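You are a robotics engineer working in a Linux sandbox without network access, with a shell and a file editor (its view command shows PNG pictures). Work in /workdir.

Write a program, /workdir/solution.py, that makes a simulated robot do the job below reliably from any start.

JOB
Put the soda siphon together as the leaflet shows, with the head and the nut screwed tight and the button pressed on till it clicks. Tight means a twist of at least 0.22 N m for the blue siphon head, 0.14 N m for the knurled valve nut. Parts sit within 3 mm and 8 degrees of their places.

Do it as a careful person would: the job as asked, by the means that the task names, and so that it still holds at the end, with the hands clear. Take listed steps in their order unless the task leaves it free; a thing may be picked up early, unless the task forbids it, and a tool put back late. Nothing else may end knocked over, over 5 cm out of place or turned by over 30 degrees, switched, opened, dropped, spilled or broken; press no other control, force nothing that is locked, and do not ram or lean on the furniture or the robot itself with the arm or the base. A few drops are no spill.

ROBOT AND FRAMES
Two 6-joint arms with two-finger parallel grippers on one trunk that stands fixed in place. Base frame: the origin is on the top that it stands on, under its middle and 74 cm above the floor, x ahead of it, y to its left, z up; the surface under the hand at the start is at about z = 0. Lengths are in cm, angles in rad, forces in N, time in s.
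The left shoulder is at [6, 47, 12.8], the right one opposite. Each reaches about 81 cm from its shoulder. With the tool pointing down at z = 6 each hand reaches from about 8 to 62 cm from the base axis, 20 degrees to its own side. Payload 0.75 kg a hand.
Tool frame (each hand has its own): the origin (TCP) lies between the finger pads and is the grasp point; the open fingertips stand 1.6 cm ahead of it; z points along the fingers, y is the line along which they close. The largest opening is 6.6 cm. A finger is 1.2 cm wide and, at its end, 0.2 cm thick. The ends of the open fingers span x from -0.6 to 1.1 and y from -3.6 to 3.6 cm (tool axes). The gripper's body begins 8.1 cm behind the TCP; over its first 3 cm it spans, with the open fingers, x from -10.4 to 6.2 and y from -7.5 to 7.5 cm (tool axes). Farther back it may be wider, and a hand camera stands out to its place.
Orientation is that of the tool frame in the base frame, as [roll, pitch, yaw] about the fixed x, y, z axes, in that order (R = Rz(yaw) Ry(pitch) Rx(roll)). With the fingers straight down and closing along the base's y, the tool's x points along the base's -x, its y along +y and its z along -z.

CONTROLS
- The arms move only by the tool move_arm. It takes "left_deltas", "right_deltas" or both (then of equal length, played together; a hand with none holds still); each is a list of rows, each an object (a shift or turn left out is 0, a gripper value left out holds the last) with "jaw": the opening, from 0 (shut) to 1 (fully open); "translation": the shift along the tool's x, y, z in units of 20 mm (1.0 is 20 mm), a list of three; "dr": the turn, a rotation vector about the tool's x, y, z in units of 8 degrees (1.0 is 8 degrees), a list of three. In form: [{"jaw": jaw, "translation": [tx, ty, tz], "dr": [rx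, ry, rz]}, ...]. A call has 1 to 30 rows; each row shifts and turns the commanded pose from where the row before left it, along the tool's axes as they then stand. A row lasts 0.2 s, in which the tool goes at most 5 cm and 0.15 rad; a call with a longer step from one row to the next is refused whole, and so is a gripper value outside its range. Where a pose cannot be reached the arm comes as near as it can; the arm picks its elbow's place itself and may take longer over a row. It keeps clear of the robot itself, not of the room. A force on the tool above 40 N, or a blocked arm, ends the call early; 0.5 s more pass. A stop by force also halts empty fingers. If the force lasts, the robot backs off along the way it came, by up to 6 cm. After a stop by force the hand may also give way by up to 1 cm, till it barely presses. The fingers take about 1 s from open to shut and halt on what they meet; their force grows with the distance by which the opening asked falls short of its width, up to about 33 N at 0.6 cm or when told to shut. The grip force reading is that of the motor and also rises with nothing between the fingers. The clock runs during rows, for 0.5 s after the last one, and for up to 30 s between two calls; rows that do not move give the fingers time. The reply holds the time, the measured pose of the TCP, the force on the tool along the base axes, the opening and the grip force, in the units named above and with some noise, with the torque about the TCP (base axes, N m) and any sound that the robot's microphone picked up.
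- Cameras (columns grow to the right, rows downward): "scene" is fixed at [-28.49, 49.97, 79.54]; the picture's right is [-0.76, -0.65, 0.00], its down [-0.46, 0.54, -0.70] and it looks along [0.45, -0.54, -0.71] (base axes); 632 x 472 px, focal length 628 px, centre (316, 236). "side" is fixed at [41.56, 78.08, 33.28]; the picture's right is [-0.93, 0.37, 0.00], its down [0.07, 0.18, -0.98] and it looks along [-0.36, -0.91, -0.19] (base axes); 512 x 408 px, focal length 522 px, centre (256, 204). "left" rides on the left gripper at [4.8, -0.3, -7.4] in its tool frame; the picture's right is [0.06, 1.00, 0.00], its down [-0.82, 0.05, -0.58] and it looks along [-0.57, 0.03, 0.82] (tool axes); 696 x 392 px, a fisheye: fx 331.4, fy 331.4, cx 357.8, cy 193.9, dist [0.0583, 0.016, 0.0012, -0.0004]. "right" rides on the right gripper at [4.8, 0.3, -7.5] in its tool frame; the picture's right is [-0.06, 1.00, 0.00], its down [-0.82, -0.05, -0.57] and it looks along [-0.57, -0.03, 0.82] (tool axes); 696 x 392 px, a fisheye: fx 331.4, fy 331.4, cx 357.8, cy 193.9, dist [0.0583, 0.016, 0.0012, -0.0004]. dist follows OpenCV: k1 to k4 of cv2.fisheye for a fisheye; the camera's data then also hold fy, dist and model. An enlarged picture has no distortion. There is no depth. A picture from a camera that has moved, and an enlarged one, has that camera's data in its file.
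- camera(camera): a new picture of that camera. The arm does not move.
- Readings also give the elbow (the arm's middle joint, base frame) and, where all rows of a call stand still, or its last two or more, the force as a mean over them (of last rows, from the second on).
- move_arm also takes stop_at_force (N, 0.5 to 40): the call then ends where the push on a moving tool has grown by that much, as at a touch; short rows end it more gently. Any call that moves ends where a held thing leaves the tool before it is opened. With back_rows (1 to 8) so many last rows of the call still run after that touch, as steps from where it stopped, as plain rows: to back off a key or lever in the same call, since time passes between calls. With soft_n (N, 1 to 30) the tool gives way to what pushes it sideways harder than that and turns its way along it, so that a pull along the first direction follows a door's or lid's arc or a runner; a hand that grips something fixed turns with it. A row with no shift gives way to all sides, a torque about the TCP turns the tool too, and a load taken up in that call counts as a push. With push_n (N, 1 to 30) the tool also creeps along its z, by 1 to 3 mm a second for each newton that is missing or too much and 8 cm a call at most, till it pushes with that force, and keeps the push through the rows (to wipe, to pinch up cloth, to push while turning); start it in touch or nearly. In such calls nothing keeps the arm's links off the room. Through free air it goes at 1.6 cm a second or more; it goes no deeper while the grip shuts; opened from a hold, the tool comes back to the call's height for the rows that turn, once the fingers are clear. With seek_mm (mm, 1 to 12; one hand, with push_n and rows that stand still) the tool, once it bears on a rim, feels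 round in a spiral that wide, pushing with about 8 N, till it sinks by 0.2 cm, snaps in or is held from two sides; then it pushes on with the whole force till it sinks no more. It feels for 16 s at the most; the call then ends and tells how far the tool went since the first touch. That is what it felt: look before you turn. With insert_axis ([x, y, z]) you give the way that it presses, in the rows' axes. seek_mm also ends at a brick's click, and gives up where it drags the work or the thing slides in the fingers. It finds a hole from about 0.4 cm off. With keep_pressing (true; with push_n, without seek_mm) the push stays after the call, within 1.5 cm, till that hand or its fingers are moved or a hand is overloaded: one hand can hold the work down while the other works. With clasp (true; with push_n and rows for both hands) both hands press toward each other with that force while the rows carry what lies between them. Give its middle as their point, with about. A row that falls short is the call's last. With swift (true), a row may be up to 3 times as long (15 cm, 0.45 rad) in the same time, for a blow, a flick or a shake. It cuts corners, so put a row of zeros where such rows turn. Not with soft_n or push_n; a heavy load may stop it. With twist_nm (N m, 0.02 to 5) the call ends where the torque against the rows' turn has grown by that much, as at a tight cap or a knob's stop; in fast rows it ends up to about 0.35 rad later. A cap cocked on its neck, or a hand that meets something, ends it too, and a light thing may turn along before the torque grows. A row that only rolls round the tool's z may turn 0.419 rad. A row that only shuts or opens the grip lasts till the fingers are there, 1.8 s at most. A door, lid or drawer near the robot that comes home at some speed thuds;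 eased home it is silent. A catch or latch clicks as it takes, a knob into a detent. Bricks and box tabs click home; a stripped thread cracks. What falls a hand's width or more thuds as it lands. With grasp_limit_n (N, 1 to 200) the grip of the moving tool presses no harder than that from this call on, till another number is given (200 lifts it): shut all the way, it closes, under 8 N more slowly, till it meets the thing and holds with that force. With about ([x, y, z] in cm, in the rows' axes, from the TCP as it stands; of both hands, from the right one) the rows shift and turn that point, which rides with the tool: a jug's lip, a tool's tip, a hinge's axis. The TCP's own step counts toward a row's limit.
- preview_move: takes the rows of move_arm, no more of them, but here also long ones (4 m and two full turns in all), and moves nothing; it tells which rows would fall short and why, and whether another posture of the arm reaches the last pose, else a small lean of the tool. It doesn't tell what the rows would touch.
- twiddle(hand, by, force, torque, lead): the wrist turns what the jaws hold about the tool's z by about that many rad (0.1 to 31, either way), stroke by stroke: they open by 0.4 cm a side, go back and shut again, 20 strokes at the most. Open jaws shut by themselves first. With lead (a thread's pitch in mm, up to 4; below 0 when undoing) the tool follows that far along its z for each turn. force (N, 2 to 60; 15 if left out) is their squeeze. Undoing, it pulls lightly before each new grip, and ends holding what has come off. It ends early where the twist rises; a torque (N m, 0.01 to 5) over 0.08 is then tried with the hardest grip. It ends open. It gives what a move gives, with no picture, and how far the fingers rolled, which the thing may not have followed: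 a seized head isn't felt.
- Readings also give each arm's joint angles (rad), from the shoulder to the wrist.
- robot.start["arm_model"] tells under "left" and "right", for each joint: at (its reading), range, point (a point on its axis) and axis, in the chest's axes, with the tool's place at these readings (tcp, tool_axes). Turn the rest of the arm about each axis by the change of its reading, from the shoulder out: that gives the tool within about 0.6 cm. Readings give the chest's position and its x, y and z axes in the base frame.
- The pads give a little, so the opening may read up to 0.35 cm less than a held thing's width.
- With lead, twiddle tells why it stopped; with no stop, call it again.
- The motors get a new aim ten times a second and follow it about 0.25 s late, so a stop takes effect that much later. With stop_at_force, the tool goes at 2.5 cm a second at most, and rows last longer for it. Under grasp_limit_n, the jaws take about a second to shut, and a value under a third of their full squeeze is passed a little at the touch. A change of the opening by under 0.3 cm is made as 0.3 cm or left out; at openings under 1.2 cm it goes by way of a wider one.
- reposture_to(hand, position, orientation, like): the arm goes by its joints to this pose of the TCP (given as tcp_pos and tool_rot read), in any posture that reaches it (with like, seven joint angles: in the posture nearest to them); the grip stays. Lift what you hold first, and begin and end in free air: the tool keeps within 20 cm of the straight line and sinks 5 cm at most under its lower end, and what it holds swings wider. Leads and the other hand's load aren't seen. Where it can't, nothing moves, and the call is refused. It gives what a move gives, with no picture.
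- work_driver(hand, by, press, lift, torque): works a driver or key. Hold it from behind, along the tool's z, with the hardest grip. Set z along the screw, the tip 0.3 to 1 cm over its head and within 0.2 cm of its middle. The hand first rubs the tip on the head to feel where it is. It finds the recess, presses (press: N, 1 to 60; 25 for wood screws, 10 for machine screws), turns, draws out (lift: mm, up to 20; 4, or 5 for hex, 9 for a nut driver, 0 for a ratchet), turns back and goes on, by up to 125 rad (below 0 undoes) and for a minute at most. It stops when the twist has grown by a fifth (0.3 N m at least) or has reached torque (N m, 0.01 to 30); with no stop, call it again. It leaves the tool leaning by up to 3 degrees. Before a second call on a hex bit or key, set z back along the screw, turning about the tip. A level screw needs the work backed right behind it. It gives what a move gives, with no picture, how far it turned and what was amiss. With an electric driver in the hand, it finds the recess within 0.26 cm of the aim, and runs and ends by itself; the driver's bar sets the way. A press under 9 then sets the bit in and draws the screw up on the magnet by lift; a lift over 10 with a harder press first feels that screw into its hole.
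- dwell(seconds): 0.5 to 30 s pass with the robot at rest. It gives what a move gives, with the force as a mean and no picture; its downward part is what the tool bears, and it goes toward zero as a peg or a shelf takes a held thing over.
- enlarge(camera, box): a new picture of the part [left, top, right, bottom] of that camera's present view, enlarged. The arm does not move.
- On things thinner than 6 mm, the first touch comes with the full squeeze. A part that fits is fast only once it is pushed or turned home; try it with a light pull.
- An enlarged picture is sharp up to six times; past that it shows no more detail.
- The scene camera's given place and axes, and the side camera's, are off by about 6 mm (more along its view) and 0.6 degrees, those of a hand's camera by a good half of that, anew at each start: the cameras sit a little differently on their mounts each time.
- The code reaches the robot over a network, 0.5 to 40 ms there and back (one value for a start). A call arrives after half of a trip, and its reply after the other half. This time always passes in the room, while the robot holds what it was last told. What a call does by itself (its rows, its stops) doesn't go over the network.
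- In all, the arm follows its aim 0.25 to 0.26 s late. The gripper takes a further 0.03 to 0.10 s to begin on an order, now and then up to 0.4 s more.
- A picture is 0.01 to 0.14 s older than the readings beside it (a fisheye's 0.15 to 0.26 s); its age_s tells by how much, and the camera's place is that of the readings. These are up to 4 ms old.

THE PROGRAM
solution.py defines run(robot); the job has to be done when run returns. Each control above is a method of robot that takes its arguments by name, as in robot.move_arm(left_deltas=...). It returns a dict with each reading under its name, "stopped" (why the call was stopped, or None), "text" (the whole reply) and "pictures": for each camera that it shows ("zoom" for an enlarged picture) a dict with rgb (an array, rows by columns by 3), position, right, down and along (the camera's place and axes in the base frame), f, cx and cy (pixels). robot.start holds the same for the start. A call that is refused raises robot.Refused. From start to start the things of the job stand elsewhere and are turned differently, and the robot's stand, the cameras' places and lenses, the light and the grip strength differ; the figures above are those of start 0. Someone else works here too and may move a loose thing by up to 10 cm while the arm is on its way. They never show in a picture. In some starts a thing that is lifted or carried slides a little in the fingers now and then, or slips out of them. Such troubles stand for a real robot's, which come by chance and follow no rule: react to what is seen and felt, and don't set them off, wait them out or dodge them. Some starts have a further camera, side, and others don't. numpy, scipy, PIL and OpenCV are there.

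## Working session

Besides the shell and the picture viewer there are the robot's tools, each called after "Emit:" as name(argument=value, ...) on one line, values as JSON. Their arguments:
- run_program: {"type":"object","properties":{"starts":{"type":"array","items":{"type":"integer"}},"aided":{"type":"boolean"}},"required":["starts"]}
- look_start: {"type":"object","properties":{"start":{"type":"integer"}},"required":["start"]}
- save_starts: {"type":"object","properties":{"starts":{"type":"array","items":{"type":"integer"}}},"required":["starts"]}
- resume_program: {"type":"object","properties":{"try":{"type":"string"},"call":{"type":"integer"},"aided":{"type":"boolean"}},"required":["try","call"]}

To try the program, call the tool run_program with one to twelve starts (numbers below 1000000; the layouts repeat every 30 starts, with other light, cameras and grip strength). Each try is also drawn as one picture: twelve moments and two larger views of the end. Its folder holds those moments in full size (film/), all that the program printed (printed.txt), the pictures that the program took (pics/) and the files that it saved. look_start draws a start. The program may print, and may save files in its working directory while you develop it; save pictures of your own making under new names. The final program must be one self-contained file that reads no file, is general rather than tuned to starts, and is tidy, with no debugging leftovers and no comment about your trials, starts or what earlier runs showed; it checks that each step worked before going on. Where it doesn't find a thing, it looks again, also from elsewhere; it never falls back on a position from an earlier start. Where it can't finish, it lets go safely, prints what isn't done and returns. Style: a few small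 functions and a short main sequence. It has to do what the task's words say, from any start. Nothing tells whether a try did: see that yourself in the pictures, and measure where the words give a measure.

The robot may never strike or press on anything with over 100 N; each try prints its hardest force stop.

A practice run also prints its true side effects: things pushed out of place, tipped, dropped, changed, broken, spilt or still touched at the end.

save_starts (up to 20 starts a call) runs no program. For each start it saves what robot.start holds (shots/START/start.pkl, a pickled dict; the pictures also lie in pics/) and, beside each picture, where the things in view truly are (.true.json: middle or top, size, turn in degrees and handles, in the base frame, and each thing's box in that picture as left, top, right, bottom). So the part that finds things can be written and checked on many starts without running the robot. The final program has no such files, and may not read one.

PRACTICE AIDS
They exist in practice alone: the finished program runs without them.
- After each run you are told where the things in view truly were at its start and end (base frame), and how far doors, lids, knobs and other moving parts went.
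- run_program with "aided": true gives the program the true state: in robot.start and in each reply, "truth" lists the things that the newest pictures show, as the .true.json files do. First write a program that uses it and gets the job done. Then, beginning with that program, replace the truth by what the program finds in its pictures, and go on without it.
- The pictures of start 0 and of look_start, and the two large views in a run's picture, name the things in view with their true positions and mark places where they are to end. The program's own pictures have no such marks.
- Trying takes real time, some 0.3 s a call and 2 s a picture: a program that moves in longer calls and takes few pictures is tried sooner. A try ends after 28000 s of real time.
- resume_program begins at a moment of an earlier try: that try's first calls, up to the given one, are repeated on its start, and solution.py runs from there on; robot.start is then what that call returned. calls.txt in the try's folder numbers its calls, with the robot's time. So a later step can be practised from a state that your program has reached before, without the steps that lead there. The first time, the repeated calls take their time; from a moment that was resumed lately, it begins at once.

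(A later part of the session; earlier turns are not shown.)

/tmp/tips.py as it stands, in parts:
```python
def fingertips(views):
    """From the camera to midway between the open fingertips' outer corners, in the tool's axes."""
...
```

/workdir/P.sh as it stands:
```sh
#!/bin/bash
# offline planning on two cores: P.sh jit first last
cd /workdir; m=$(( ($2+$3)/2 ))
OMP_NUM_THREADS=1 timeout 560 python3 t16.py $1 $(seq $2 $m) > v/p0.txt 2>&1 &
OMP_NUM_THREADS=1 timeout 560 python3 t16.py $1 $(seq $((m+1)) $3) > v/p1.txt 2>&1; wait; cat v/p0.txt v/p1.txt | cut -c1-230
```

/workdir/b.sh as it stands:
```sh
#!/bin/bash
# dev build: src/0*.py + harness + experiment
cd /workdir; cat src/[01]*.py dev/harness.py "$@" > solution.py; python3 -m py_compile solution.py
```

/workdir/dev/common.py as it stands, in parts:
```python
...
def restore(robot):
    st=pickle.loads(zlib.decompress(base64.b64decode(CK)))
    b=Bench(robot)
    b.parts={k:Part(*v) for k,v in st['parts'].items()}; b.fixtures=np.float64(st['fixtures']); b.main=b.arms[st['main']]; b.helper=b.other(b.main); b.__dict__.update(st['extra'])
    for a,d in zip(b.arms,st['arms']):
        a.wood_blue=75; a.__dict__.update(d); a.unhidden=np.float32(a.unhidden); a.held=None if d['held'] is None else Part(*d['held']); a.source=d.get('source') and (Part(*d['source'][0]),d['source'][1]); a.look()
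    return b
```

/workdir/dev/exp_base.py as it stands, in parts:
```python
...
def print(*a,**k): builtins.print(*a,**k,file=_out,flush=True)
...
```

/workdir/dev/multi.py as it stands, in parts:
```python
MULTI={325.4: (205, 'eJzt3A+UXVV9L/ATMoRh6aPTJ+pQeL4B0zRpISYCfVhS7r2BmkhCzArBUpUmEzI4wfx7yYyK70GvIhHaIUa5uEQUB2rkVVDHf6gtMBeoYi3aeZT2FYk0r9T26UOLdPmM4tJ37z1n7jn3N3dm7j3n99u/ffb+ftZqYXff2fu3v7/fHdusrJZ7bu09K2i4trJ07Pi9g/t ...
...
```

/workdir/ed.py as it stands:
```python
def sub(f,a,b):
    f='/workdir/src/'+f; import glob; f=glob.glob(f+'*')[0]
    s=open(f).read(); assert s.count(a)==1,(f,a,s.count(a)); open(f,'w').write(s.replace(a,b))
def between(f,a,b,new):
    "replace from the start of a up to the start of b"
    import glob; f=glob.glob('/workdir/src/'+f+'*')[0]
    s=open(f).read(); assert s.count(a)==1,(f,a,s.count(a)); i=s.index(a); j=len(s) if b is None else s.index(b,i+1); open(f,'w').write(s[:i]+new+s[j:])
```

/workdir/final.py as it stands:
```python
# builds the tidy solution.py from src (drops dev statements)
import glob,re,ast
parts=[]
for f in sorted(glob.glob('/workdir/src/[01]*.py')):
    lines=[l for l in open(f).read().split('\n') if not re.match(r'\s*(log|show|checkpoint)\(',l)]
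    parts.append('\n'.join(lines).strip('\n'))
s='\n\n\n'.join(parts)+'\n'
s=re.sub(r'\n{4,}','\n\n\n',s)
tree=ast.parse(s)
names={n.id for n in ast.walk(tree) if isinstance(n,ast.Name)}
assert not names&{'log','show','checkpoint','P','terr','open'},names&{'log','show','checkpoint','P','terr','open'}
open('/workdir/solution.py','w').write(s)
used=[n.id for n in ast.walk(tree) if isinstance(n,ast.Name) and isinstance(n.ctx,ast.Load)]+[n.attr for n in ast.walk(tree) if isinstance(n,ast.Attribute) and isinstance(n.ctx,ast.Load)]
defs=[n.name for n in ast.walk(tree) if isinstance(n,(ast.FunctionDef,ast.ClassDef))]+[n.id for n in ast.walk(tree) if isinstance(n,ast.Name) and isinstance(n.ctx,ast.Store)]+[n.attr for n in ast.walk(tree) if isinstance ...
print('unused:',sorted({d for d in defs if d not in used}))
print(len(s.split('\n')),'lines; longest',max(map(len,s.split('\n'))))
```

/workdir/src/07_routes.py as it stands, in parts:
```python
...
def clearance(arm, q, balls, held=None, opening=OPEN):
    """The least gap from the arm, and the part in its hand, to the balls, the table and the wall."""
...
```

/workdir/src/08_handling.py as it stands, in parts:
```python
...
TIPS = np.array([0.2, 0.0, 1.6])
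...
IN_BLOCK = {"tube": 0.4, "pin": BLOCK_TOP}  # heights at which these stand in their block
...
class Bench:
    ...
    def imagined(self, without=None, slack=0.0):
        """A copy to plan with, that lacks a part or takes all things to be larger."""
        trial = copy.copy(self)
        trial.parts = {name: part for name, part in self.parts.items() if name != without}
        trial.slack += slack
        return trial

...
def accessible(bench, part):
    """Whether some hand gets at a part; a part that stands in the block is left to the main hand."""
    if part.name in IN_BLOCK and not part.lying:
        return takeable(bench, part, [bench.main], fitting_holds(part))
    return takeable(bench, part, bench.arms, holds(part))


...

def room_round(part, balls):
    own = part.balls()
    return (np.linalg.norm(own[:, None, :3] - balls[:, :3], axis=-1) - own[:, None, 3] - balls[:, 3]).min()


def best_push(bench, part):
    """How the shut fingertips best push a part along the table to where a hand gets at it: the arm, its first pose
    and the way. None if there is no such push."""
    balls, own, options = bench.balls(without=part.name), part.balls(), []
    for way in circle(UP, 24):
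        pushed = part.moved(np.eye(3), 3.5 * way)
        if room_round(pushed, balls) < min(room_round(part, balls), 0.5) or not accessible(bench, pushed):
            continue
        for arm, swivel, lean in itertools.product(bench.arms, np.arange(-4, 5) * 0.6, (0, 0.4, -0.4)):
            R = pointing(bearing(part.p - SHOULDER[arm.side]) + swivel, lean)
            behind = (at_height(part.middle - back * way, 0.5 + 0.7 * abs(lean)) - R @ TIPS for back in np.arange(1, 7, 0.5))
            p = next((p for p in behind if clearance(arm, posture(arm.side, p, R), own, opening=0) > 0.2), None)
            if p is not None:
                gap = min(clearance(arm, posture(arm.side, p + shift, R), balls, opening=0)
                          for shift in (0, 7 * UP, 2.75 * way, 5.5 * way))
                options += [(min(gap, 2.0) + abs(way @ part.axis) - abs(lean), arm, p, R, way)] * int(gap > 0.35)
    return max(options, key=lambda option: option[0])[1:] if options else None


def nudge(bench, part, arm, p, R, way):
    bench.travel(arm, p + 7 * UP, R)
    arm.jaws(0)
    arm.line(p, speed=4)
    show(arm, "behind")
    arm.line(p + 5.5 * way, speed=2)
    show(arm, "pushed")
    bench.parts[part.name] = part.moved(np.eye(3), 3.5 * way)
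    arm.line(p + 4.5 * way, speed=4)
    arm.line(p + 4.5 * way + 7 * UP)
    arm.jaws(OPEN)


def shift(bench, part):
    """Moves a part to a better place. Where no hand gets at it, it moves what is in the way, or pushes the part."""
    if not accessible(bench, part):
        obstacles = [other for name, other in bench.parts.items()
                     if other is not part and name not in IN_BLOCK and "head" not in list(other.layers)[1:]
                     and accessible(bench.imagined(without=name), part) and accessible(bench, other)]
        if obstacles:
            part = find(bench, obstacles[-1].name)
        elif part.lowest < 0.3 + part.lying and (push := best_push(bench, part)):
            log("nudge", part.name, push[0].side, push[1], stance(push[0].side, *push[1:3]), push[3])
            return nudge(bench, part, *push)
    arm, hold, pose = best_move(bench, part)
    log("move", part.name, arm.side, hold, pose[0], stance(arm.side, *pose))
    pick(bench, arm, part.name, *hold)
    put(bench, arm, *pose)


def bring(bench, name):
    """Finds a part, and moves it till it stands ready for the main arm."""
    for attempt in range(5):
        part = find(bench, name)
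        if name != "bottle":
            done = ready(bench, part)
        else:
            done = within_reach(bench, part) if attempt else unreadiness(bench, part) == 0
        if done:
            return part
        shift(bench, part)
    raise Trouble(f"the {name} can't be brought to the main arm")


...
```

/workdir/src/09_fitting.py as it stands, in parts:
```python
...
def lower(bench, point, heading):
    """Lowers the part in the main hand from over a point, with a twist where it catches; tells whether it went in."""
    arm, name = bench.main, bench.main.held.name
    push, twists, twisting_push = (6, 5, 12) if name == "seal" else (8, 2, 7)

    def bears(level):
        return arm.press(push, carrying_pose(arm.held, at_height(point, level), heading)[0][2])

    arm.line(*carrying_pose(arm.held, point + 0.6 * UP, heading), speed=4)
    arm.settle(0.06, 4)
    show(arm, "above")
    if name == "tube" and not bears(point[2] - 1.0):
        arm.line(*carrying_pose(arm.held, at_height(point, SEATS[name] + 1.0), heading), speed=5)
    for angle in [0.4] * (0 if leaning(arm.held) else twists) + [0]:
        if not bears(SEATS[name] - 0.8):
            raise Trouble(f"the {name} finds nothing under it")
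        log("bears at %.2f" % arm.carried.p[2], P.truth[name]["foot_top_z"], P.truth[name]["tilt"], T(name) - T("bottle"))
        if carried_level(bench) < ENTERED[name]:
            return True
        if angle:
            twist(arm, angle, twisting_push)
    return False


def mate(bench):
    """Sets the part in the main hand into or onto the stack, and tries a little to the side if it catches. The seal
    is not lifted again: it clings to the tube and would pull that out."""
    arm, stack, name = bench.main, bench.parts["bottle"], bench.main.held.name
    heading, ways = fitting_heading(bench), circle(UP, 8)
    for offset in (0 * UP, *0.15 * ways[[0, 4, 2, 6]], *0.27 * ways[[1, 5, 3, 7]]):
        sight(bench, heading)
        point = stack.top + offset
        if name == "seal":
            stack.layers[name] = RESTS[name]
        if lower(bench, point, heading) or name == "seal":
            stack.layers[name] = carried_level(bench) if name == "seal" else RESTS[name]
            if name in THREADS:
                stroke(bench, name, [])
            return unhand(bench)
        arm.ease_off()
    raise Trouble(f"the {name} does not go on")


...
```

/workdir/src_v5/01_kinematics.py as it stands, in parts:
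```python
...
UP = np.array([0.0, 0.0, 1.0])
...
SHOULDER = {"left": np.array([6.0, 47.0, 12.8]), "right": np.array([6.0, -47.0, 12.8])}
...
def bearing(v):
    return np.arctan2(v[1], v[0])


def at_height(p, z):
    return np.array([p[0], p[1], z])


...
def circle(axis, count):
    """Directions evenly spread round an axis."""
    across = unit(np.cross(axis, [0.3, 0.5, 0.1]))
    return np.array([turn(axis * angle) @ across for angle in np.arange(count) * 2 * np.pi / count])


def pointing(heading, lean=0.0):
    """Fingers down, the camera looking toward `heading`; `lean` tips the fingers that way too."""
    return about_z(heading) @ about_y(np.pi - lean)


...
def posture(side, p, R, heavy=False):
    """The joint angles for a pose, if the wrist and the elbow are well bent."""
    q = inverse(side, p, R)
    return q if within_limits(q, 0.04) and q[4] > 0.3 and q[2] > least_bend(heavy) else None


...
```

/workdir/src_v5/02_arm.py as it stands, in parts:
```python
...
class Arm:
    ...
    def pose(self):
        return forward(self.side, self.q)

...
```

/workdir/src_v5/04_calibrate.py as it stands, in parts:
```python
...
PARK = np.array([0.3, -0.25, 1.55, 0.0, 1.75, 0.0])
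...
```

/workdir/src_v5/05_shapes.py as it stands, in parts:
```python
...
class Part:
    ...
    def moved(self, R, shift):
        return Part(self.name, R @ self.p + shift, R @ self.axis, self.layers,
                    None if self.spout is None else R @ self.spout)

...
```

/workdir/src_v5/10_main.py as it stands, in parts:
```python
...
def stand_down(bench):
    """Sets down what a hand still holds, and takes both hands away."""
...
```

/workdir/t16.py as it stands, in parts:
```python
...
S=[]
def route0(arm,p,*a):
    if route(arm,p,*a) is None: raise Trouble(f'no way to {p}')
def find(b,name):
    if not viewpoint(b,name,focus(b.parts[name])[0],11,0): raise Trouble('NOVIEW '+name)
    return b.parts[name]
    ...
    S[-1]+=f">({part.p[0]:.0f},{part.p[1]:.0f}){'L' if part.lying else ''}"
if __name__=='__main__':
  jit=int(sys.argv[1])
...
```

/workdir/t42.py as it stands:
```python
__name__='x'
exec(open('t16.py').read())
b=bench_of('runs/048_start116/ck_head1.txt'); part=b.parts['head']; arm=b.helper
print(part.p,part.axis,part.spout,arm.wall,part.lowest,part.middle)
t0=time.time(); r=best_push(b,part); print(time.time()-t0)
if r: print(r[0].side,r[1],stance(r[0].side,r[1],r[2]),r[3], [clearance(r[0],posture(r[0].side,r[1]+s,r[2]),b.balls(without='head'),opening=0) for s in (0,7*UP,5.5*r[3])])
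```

```bash
cd /workdir; grep -vE "press|twist|shove" runs/049_start116/out.txt | cut -c1-170 | sed -n 150,200p; python3 - <<'EOF'
import glob,re,collections
st=collections.defaultdict(list)
for f in sorted(glob.glob('/workdir/runs/0[234]*_start*/out.txt')):
    name=None;tries=0;first=[]
    for l in open(f):
        m=re.match(r'CHECKPOINT (\w+)_held',l)
        if m: name=m.group(1);tries=0;b=0
        if name and l.startswith('held '): tries+=1;b=0
        if name and l.startswith('bears'): b+=1
        if name and (re.match(r'CHECKPOINT (\w+)_on',l) or l.startswith('TROUBLE')):
            st[name].append(f"{tries}.{b}"+('T' if l.startswith('TR') else ''));name=None
for k,v in st.items(): print(k,len(v),sorted(collections.Counter(v).items()))
EOF
cat runs/037*/printed.txt runs/043*/printed.txt | sort | uniq -c | sort -rn
```

```text
[479] lifted p [10.56  9.05  4.92] e [-0.02  0.09 -0.16] er [0.17 0.13 0.16] lag [ -3 -36 -19   1   7  -4] F [-1.8, 2.2, -9.7] M [-0.35, -0.08, 0.0] o 3.02 33.0
CHECKPOINT nut_held call 684 t 1045.4
held nut 483 [-0.36  0.17  2.24] [-0.   -0.01 -1.  ] was [-0.04 -0.    2.12] [ 0.  0. -1.] 0.58 0.6 terr [-1.42  0.21 -0.3 ] tilt 1
stack 484 [ 0.86 19.4  -0.27] [ 0.01 -0.04 -0.06] 0.59 terr [-1.34  0.3  -0.32] tilt 0 [('pin', 20.2, 20.2, 0)] -130.0
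[489] above p [ 0.77 19.04 27.53] e [-0.02  0.03  0.  ] er [-0.17  0.23  0.06] lag [  4 -26   1   0  -1  -3] F [-1.8, -13.3, 6.6] M [0.25, -0.08, 0.03] o 3.02 33.4
bears at 22.29 [22.5, 24.4] 2 [ 0.1 -0.1 14.6]
bears at 22.18 [22.3, 24.4] 5 [-0.2 -0.1 14.6]
bears at 21.50 [21.9, 23.6] 0 [ 0.   0.  13.9]
CHECKPOINT nut_on call 720 t 1095.6
stack 519 [ 0.73 19.58 -0.22] [-0.13 -0.05 -0.01] 0.56 terr [-1.37  0.28 -0.27] tilt 0 [('nut', np.float64(21.76), 21.8, 0)] -132.0
[523] at grip p [ 0.7  19.58 23.71] e [-0.03 -0.    0.06] er [-0.07  0.11 -0.06] lag [  3 -23 -17   1  -4   6] F [1.1, 1.4, -7.2] M [0.32, -0.18, 0.02] o 6.6 0.1
[524] gripped p [ 0.63 19.44 23.77] e [-0.11 -0.14  0.12] er [-0.56  0.29 -0.  ] lag [  2 -22 -16  -1   3   4] F [-1.2, 0.6, -4.3] M [-0.24, -0.07, 0.0] o 3.05 33.1
stack 537 [ 0.31 19.83 -0.22] [-0.27  0.06 -0.01] 0.57 terr [-1.39  0.33 -0.27] tilt 0 [('nut', np.float64(21.62), 21.6, 0)] -139.0
[538] at grip p [ 0.38 19.79 23.55] e [ 0.07 -0.04  0.04] er [-0.26  0.24 -0.14] lag [  9 -21   0  -6  -1  11] F [-0.8, -13.8, 7.0] M [0.34, -0.06, -0.02] o 6.6 0.0
[539] gripped p [ 0.41 19.81 23.54] e [ 0.1  -0.02  0.02] er [-0.38 -0.17 -0.12] lag [  4 -20  -1   1   0   6] F [-1.5, -13.4, 8.3] M [0.4, -0.01, -0.05] o 3.1 32.3
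stack 552 [ 0.01 20.29 -0.22] [-0.14  0.21 -0.01] 0.6 terr [-1.39  0.29 -0.27] tilt 0 [('nut', np.float64(21.49), 21.5, 0)] -147.0
[555] at grip p [ 0.08 20.3  23.35] e [ 0.06  0.   -0.03] er [0.03 0.04 0.06] lag [ -2 -23 -19   2   9  -1] F [-1.9, -1.0, -8.3] M [-0.23, -0.06, 0.01] o 6.6 0.0
[556] gripped p [ 0.11 20.33 23.44] e [0.09 0.03 0.06] er [-0.03 -0.05 -0.05] lag [ -2 -22 -17   3   7   1] F [1.7, -0.7, -4.0] M [-0.36, 0.15, -0.03] o 3.08 33.2
stack 570 [ 0.07 20.55 -0.23] [ 0.11  0.1  -0.02] 0.53 terr [-1.23  0.15 -0.28] tilt 0 [('nut', 21.4, 21.4, 0)] -155.0
tamp nut miss 0.00 [21.4, 23.1] 0 [ 0.   0.  13.5] rise -0.21
CHECKPOINT button0 call 786 t 1216.5
find button 586 [  8.  -13.5   0. ] [(0.77, 0.0), (0.51, 3.1), (0.43, 1.5)]
found button [  7.48 -13.18  -0.09] [0. 0. 1.] 0.77 terr [-1.02  0.12 -0.07] tilt 0
move button right (np.float64(1.3699769848873722), 0) [12.5  -0.    1.95] [ 1.43 47.45  1.95 -0.5   0.  ]
pick button 589 right 1.37 0 [  7.52 -13.12  -0.16] [ 0.04  0.05 -0.07] 0.86 terr [-0.98  0.18 -0.13] tilt 0
pick button 592 right 1.37 0 [  7.54 -13.11  -0.17] [ 0.05  0.07 -0.08] 0.82 terr [-0.96  0.19 -0.15] tilt 0
[595] at grip p [  7.58 -13.09   1.72] e [ 0.05  0.02 -0.06] er [-0.41  0.14 -0.1 ] lag [ -1 -34 -10   4   0  -1] F [-0.9, 2.0, -8.9] M [0.14, 0.0, 0.07] o 6.55 0.0
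[596] gripped p [  7.54 -13.03   1.81] e [0.   0.08 0.03] er [-0.26  0.3  -0.09] lag [ -1 -33  -9   1   0   2] F [-0.7, 1.9, -3.4] M [0.28, -0.09, -0.01] o 2.5 33.0
[597] lifted p [  7.48 -13.02   4.76] e [-0.06  0.09 -0.02] er [ 0.04 -0.16  0.17] lag [  0 -33 -13   0   5   1] F [0.8, 0.4, -9.1] M [0.35, 0.07, -0.01] o 2.5 32.8
[601] put p [12.57  0.1   2.55] e [0.07 0.1  0.26] er [ 0.29 -0.19  0.03] lag [ -3  -2 -13   6  -7  -4] F [-2.1, -14.4, 2.4] M [-0.2, -0.06, 0.0] o 2.5 32.7
find button 609 [12.53  0.05  0.  ] [(0.64, 0.0), (0.5, 3.1), (0.46, 1.5)]
found button [12.88 -0.11 -0.04] [0. 0. 1.] 0.64 terr [-0.92  0.19 -0.01] tilt 0
pick button 612 left -0.64 0 [12.94  0.02 -0.15] [ 0.06  0.14 -0.11] 0.74 terr [-0.86  0.32 -0.13] tilt 0
pick button 615 left -0.64 0 [12.95  0.03 -0.13] [ 0.07  0.14 -0.09] 0.65 terr [-0.85  0.33 -0.1 ] tilt 0
[617] at grip p [13.01  0.02  1.79] e [ 0.06 -0.01 -0.03] er [-0.17  0.02  0.02] lag [ 4 -6  1 -4 -1  4] F [1.5, -4.3, 6.2] M [0.3, 0.19, 0.01] o 6.6 0.0
[618] gripped p [13.02  0.08  1.7 ] e [ 0.07  0.05 -0.12] er [-0.11 -0.11  0.08] lag [ 4 -6 -2 -1  2  2] F [0.9, -2.2, 7.0] M [0.2, 0.17, 0.01] o 2.48 32.8
[619] lifted p [12.86  0.06  4.64] e [-0.09  0.03 -0.18] er [ 0.45 -0.02 -0.08] lag [  1 -47 -12   5  -1   2] F [0.1, 3.7, -8.2] M [-0.34, -0.09, 0.0] o 2.48 33.5
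CHECKPOINT button_held call 824 t 1282.8
held button 622 [-0.07  0.11  1.99] [ 0.02 -0.01 -1.  ] was [0.04 0.   1.83] [-0. -0. -1.] 0.84 0.84 terr [-1.24  0.09 -0.41] tilt 0
stack 623 [ 0.03 20.53 -0.23] [-0.04 -0.02 -0.02] 0.59 terr [-1.27  0.13 -0.28] tilt 0 [('nut', 21.4, 21.4, 0)] -155.0
[624] above p [-0.08 20.52 27.29] e [ 0.   -0.03  0.  ] er [ 0.03 -0.15 -0.07] lag [  2 -26   3   5  -7   4] F [-2.5, -13.1, 9.2] M [0.33, -0.19, -0.02] o 2.48 33.0
bears at 23.58 [24.0, 25.6] 0 [ 0.  0. 16.]
CHECKPOINT button_on call 839 t 1303.5
stack 637 [ 0.03 20.49 -0.27] [-0.03  0.07 -0.07] 0.61 terr [-1.27  0.09 -0.32] tilt 0 [('button', 24.0, 24.0, 0)] -155.0
tamp button miss 0.07 [23.9, 25.7] 1 [ 0.   0.1 16. ] rise -0.21
[648] HEARD snap
tamp button miss -0.02 [23.8, 25.6] 2 [ 0.   0.1 15.9] rise -0.21
wall 1256 s cpu 71 s
tube 56 [('0.0T', 9), ('1.1', 39), ('1.2', 2), ('1.2T', 1), ('2.2T', 1), ('4.1', 2), ('5.3T', 2)]
seal 50 [('0.0T', 3), ('1.0', 1), ('1.0T', 2), ('1.1', 37), ('1.2', 4), ('1.3', 2), ('5.0T', 1)]
head 35 [('0.0T', 1), ('1.1', 26), ('1.2', 6), ('1.3', 1), ('3.1', 1)]
pin 45 [('0.0T', 4), ('1.0T', 8), ('1.1', 33)]
nut 35 [('0.0T', 2), ('1.1', 12), ('1.2', 14), ('1.3', 4), ('2.2', 1), ('2.3', 1), ('9.3T', 1)]
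button 32 [('1.1', 32)]
     22 The siphon is put together.
      8 neither arm has room to move the head
      7 the bottle is not to be found
      3 the button is no longer where it was
      2 the left arm was stopped: stopped in row 2 (left hand): the force on the tool passed its limit at 44 N (the readings are from after the stop); the commanded pose is now the measured one
      2 the left arm was stopped: stopped in row 2 (left hand): the force on the tool passed its limit at 40 N (the readings are from after the stop); the commanded pose is now the measured one
      1 the seal is no longer where it was
      1 the right arm was stopped: stopped in row 6 (right hand): the held thing left the tool; the commanded pose is now the measured one
      1 the nut is no longer where it was
      1 the left arm was stopped: stopped in row 2 (left hand): the force on the tool passed its limit at 48 N (the readings are from after the stop); the commanded pose is now the measured one
      1 the left arm was stopped: stopped in row 2 (left hand): the force on the tool passed its limit at 47 N (the readings are from after the stop); the commanded pose is now the measured one
      1 the left arm was stopped: stopped in row 17 (left hand): the held thing left the tool; the commanded pose is now the measured one
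      1 the left arm was stopped: stopped in row 1 (left hand): the held thing left the tool; the commanded pose is now the measured one
      1 the left arm was stopped: stopped in row 1 (left hand): the force on the tool passed its limit at 40 N (the readings are from after the stop); the commanded pose is now the measured one
      1 the head is no longer where it was
      1 the head does not get tight
      1 the fingers missed the seal
      1 the bottle is no longer where it was
      1 the bottle has been moved
      1 Not done: head, pin, nut, button
      1 Not done: bottle, tube, seal, head, pin, nut, button
```

```bash
cd /workdir; python3 - <<'EOF'
from ed import *
sub('09','''(6, 5, 12) if name == "seal" else (8, 2, 7)''','''{"seal": (6, 5, 12), "nut": (8, 4, 7)}.get(name, (8, 2, 7))''')
sub('09','''(0 * UP, *0.15 * ways[[0, 4, 2, 6]], *0.27 * ways[[1, 5, 3, 7]])''','''(0 * UP, 0 * UP, *0.12 * ways[[0, 4, 2, 6]], *0.25 * ways[[1, 5, 3, 7]])''')
between('08','def best_push(bench, part):','def nudge(','''def pushes(bench, part, way):
    """The poses from which shut fingertips can push a part this way along the table: merit, arm and pose."""
    balls, own = bench.balls(without=part.name), part.balls()
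    for arm, swivel, lean in itertools.product(bench.arms, np.arange(-4, 5) * 0.6, (0, 0.4, -0.4)):
        R = pointing(bearing(part.p - SHOULDER[arm.side]) + swivel, lean)
        behind = (at_height(part.middle - back * way, 0.5 + 0.7 * abs(lean)) - R @ TIPS for back in np.arange(1, 13, 0.5))
        p = next((p for p in behind if clearance(arm, posture(arm.side, p, R), own, opening=0) > 0.2), None)
        if p is not None:
            gap = min(clearance(arm, posture(arm.side, p + shift, R), balls, opening=0)
                      for shift in (0, 7 * UP, 3 * way, 5.5 * way))
            if gap > 0.35:
                yield min(gap, 1.5) - abs(lean), arm, p, R


def best_push(bench, part):
    """How a part is best pushed to where a hand gets at it: the arm, its first pose and the way; None if it can't be."""
    balls, options = bench.balls(without=part.name), []
    for way in circle(UP, 24):
        pushed = part.moved(np.eye(3), 3.5 * way)
        if room_round(pushed, balls) > min(room_round(part, balls), 0.5):
            ease = sum(accessible(bench.imagined(slack=slack), pushed) for slack in (0, 0.7, 1.4))
            options += [(ease + merit, *start, way) for merit, *start in (pushes(bench, part, way) if ease else ())]
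    return max(options, key=lambda option: option[0])[1:] if options else None


''')
EOF
python3 t42.py
```

```text
[ 11.08 -31.18   2.96] [-0.96  0.12 -0.25] [-0.08 -0.98 -0.15] 67.0 -0.021950432866616687 [  7.91 -30.79   2.12]
0.6902902126312256
right [  2.44 -32.92   2.18] [ 1.82 14.52  2.18  0.04 -0.4 ] [0.87 0.49 0.  ] [np.float64(1.5847273274944262), np.float64(1.8344120356155682), np.float64(3.2292883673789383)]
```

```bash
cd /workdir; cat > dev/bringonly.py <<'EOF'
def experiment(robot):
    global N0,CK
    N0,CK=MULTI[min(MULTI,key=lambda t:abs(t-robot.start['time_s']))]
    b=restore(robot)
    bring(b,'head')
    stand_down(b)
EOF
./b.sh dev/common.py dev/multi.py dev/bringonly.py
```

```text
(no output)
```

Emit:
resume_program(try="048_start116", call=205, aided=true)

```text
start 116: the program ran to its end; ended at 444 s after 58 calls; force stops 0; side effects: none; picture: runs/050_start116/film.png
truly, at the start (base frame, cm): steel siphon bottle middle [7.3, 24.6, 8.8], turned -90.0 degrees; dip tube middle [21.0, 22.2, 9.2], turned -90.0 degrees; red neck seal middle [23.1, 3.9, 0.5], turned -39.0 degrees; brass valve pin middle [21.0, 15.8, 6.4], turned -90.0 degrees; blue siphon head middle [8.9, -32.7, 1.6], turned -92.0 degrees; knurled valve nut middle [11.7, 8.4, 0.9], turned -72.0 degrees; red thumb button middle [8.5, -13.3, 0.8], turned 82.0 degrees; leaflet middle [45.1, -16.2, 13.3], turned -79.0 degrees
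truly, at the end (base frame, cm): steel siphon bottle middle [3.1, 18.2, 8.8], turned -100.0 degrees; dip tube middle [3.1, 18.1, 10.3], turned -114.0 degrees; red neck seal middle [3.1, 18.1, 18.4], turned -72.0 degrees; brass valve pin middle [21.0, 15.8, 6.4], turned -90.0 degrees; blue siphon head middle [16.2, -2.9, 3.3], turned -145.0 degrees; knurled valve nut middle [11.7, 8.4, 0.9], turned -72.0 degrees; red thumb button middle [8.5, -13.3, 0.8], turned 82.0 degrees; leaflet middle [45.1, -16.2, 13.3], turned -79.0 degrees
```

```bash
cd /workdir; grep -vE "press|twist|shove" runs/050_start116/out.txt | cut -c1-190 | head -50
```

```text
find head 6 [  7.91 -30.79   0.  ] [(0.75, 1.8), (0.47, 1.7), (0.44, 1.8)]
found head [ 11.1  -31.19   2.94] [-0.96  0.12 -0.25] 0.75 terr [-0.96  1.9   0.5 ] tilt 105
nudge head right [  2.46 -32.93   2.18] [ 1.82 14.5   2.18  0.04 -0.4 ] [0.87 0.49 0.  ]
[10] behind p [  2.43 -32.87   2.18] e [-0.03  0.07  0.  ] er [ 0.26  0.24 -0.63] lag [ 2  5  1 -2  0  2] F [-0.7, 1.6, 7.2] M [-0.29, -0.14, 0.04] o 0.0 25.7
[11] pushed p [  7.15 -30.13   2.37] e [-0.12  0.13  0.19] er [ 0.28  0.26 -0.08] lag [ -4   8 -11  -9   1  -1] F [-0.9, -7.8, 3.3] M [0.05, 0.05, -0.07] o 0.0 25.4
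find head 18 [ 11.  -29.1   0. ] [(0.75, 1.8), (0.31, 1.8), (0.26, 1.8)]
found head [ 13.79 -32.21   2.98] [-0.82  0.51 -0.27] 0.75 terr [-0.12  1.66  0.49] tilt 105
nudge head right [ 17.24 -34.27   2.1 ] [ 0.85 16.98  2.1  -1.56  0.  ] [-0.86  0.51  0.  ]
[22] behind p [ 17.29 -34.22   2.12] e [0.05 0.05 0.02] er [ 0.11 -0.22  0.24] lag [ 2  6  2 -1 -2  5] F [-1.8, 1.1, 7.6] M [-0.3, 0.15, 0.01] o 0.0 23.9
[23] pushed p [ 12.47 -31.27   2.27] e [-0.05  0.17  0.17] er [ 0.05  0.19 -0.16] lag [ 1  5 -8 -2 -3  1] F [-1.3, -7.8, 0.0] M [0.13, 0.03, 0.02] o 0.0 23.7
find head 31 [  8.08 -28.74   0.  ] [(0.61, 1.8), (0.32, 1.8), (0.32, 1.8)]
found head [ 11.13 -30.58   3.32] [-0.86  0.44 -0.27] 0.61 terr [-0.29  1.57  0.82] tilt 105
move head right (np.float64(5.808183548890021), 0.92) [16.36 -2.13  2.57] [ 1.34 46.05  2.57 -1.98 -0.72]
pick head 35 right 5.81 0.92 [ 11.01 -30.58   3.09] [-0.12  0.   -0.23] 0.68 terr [-0.42  1.59  0.64] tilt 105
pick head 38 right 5.81 0.92 [ 11.12 -30.58   3.15] [-0.01  0.   -0.18] 0.75 terr [-0.3   1.57  0.62] tilt 105
[41] at grip p [  9.19 -29.67   3.36] e [-0.07 -0.05 -0.02] er [-0.23 -0.03  0.05] lag [  1 -29   6   0   6   4] F [-3.2, 5.9, -8.7] M [0.27, 0.24, 0.16] o 6.6 0.0
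[42] gripped p [  9.18 -29.69   3.37] e [-0.08 -0.07 -0.01] er [-0.07 -0.12 -0.01] lag [  0 -28   5   0   6   0] F [-1.5, 8.8, -1.0] M [0.11, 0.29, 0.03] o 4.72 33.4
[43] lifted p [  9.04 -29.35   6.36] e [-0.22  0.27 -0.02] er [ 0.    0.34 -0.39] lag [ -1 -32  -1  -4   5   0] F [-0.4, 0.1, -12.1] M [0.25, 0.2, 0.17] o 4.72 33.2
[50] put p [16.4  -1.91  2.49] e [0.04 0.22 0.29] er [ 0.61  0.21 -0.64] lag [  4   0   0 -11   1   6] F [4.2, 5.8, 7.7] M [-0.02, 0.35, 0.15] o 4.72 33.0
find head 57 [16.1  -1.67  0.  ] [(0.65, 0.0), (0.35, 1.8), (0.29, 1.8)]
found head [16.43 -1.68 -0.02] [0. 0. 1.] 0.65 terr [ 0.23  1.22 -0.02] tilt 0
wall 120 s cpu 20 s
```

```bash
cd /workdir; python3 - <<'EOF'
from ed import *
sub('08','''        elif part.lowest < 0.3 + part.lying and (push := best_push(bench, part)):''','''        elif pushable(part) and (push := best_push(bench, part)):''')
sub('08','''def room_round(part, balls):''','''def pushable(part):
    """Whether a part rests on the table itself, and would neither tip over nor roll far."""
    return part.name != "bottle" and part.lowest < 1 and (part.lying or part.name not in IN_BLOCK)


def room_round(part, balls):''')
sub('08','''    for attempt in range(5):
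        part = find(bench, name)''','''    for attempt in range(7):
        part = find(bench, name)''')
sub('08','np.arange(1, 13, 0.5)','np.arange(1, 7, 0.5)')
sub('08','''def nudge(bench, part, arm, p, R, way):
''','''def nudge(bench, part, arm, p, R, way):
    """Pushes a part a little way with the shut fingertips."""
''')
s=open('t16.py').read()
s=s.replace("if __name__=='__main__':","def nudge(b,part,arm,p,R,way):\n    arm.goal=PARK; route0(arm,p+7*UP,R,b.balls(),14); b.parts[part.name]=part.moved(np.eye(3),3.5*way); S.append(f'{part.name}:NUDGE')\nif __name__=='__main__':")
open('t16.py','w').write(s)
EOF
./P.sh 0 0 29
```

```text
0 bott:M0.0>(14,13) head:H0.0>(13,-3)L head:M-0.7>(14,-1) nut:H0.0>(11,-3) butt:H0.0>(11,-3) | 6s
1 bott:M0.0>(15,14) head:M0.3>(-1,17)L head:M-0.7>(1,18) nut:H0.0>(13,-0) | 9s
2 bott:M0.0>(20,-19) seal:M0.6>(8,-10) head:M-0.7>(17,-2) nut:H0.0>(14,0) butt:H0.0>(14,0) | 6s
3 bott:M0.3>(7,17) head:H0.0>(13,-2)L head:M-0.7>(16,2) nut:H0.0>(14,-0) butt:H0.0>(14,0) | 3s
4 bott:M0.0>(26,26) !0.4seal head:H-0.7!0.6>(16,-1) nut:H0.3>(12,0) butt:H0.0>(14,0) | 5s
5 bott:H0.0>(28,7) bott:M0.6>(28,-27) head:H-0.7>(20,-1) butt:H0.0>(14,0) | 4s
6 bott:M0.0>(8,18) head:H0.3>(24,-8)L head:M-0.7>(26,5) butt:H0.0>(13,0) | 4s
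7 bott:M0.0>(6,16) seal:M0.3>(28,16) head:H0.0>(13,-2)L head:M-0.7>(16,2) nut:H0.0>(12,0) butt:H0.0>(14,0) | 4s
8 bott:M0.0>(8,18) head:H0.0>(22,1)L head:H-0.7>(20,-2) nut:M0.3>(26,4) !0.6button | 4s
9 bott:M0.0>(7,16) !0.5seal head:M0.0>(24,17)L head:H0.9>(24,-2) | 7s
10 bott:M0.6>(27,33) head:H0.0>(13,3)L head:H-0.7>(15,1) butt:H0.0>(14,-0) | 5s
11 bott:M0.6>(6,17) !0.5seal head:H-0.3>(11,-3)L head:M0.9>(14,-0) butt:H0.0>(14,-0) | 3s
12 head:M0.0>(22,11)L head:M0.9>(20,8) nut:H0.0>(14,0) butt:H0.0>(14,-0) | 5s
13 bott:M0.0>(28,-22) head:H0.0>(13,1)L head:M-0.7>(16,-2) nut:H0.0>(13,0) butt:H0.0>(14,-0) | 3s
14 bott:M0.3>(7,16) seal:M0.3>(28,30) head:H-0.7>(16,-0) nut:H0.0>(14,-0) butt:H0.0>(12,-0) | 4s
15 bott:M0.0>(2,20) !0.4seal head:H0.0>(11,-1)L head:H-0.7>(14,-2) | 3s
16 bott:M0.0>(2,19) !0.6seal head:H0.9>(16,-1) nut:H0.3>(12,0) butt:H0.0>(13,-0) | 4s
17 bott:M0.0>(7,15) head:H-0.7>(16,-0) nut:H-0.3>(13,-0) butt:H0.0>(14,0) | 3s
18 bott:M0.0>(20,-23) head:H-0.7>(16,0) butt:H0.0>(13,-0) | 2s
19 bott:M0.0>(2,17) seal:M-0.3>(11,6) head:H0.9>(16,-1) nut:H0.3>(13,-0) butt:H-0.3>(12,-0) | 4s
20 bott:M0.0>(7,15) head:H0.0>(14,-3)L head:M0.9>(16,2) butt:H0.0>(12,-0) | 3s
21 bott:M0.0>(2,18) head:H-0.7>(16,-0) !0.6button | 2s
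22 bott:H0.6>(14,-10) bott:M0.0>(18,-20) head:H0.0>(15,-3)L head:H-0.7>(16,0) nut:H-0.3>(14,-0) butt:H0.0>(14,-0) | 4s
23 bott:H0.6>(11,12) bott:M0.0>(6,17) head:H0.9>(14,1) !0.8button | 5s
24 bott:M0.0>(8,18) head:H0.9>(13,-0) | 3s
25 bott:M0.0>(2,16) seal:M0.3!0.7>(16,17) head:M0.0>(23,5)L head:M0.9>(22,4) nut:M-0.6>(13,8) | 13s
26 bott:M0.0>(2,18) head:NUDGE head:H0.3>(15,-4)L head:M-0.7>(20,2) butt:H0.0>(13,-0) | 4s
27 bott:H0.6>(8,12) bott:M0.0>(7,14) seal:M-0.6>(17,6) head:M-0.7>(17,2) nut:H0.0>(14,-0) butt:H0.0>(14,-0) | 9s
28 bott:H0.3>(12,5) bott:M0.0>(2,20) !0.6seal head:H0.9>(13,0) nut:H0.0>(13,-0) | 5s
29 bott:M0.6>(2,17) head:H-0.7>(16,-1) nut:H0.0>(13,1) butt:H0.0>(14,0) | 5s
```

```bash
cd /workdir; python3 final.py; cp solution.py final_v6.py; rm -rf src_v6; cp -r src src_v6; wc -l solution.py; grep -nE "log\(|show\(|checkpoint|truth|P\.n|terr\(|open\(" solution.py; python3 -m pyflakes solution.py 2>&1 | head; awk 'length>125' solution.py | wc -l
```

```text
unused: ['_', '__init__', 'run']
1964 lines; longest 122
1963 solution.py
461:    logs = np.log(rgb.astype(np.float32) + 8)
473:    shade = np.log(rgb.sum(axis=-1, dtype=np.float32) + 10)
703:        image = cv2.GaussianBlur(np.log(view.rgb.astype(np.float32) + 25), (0, 0), 1.3)
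python3.13: No module named pyflakes
0
```

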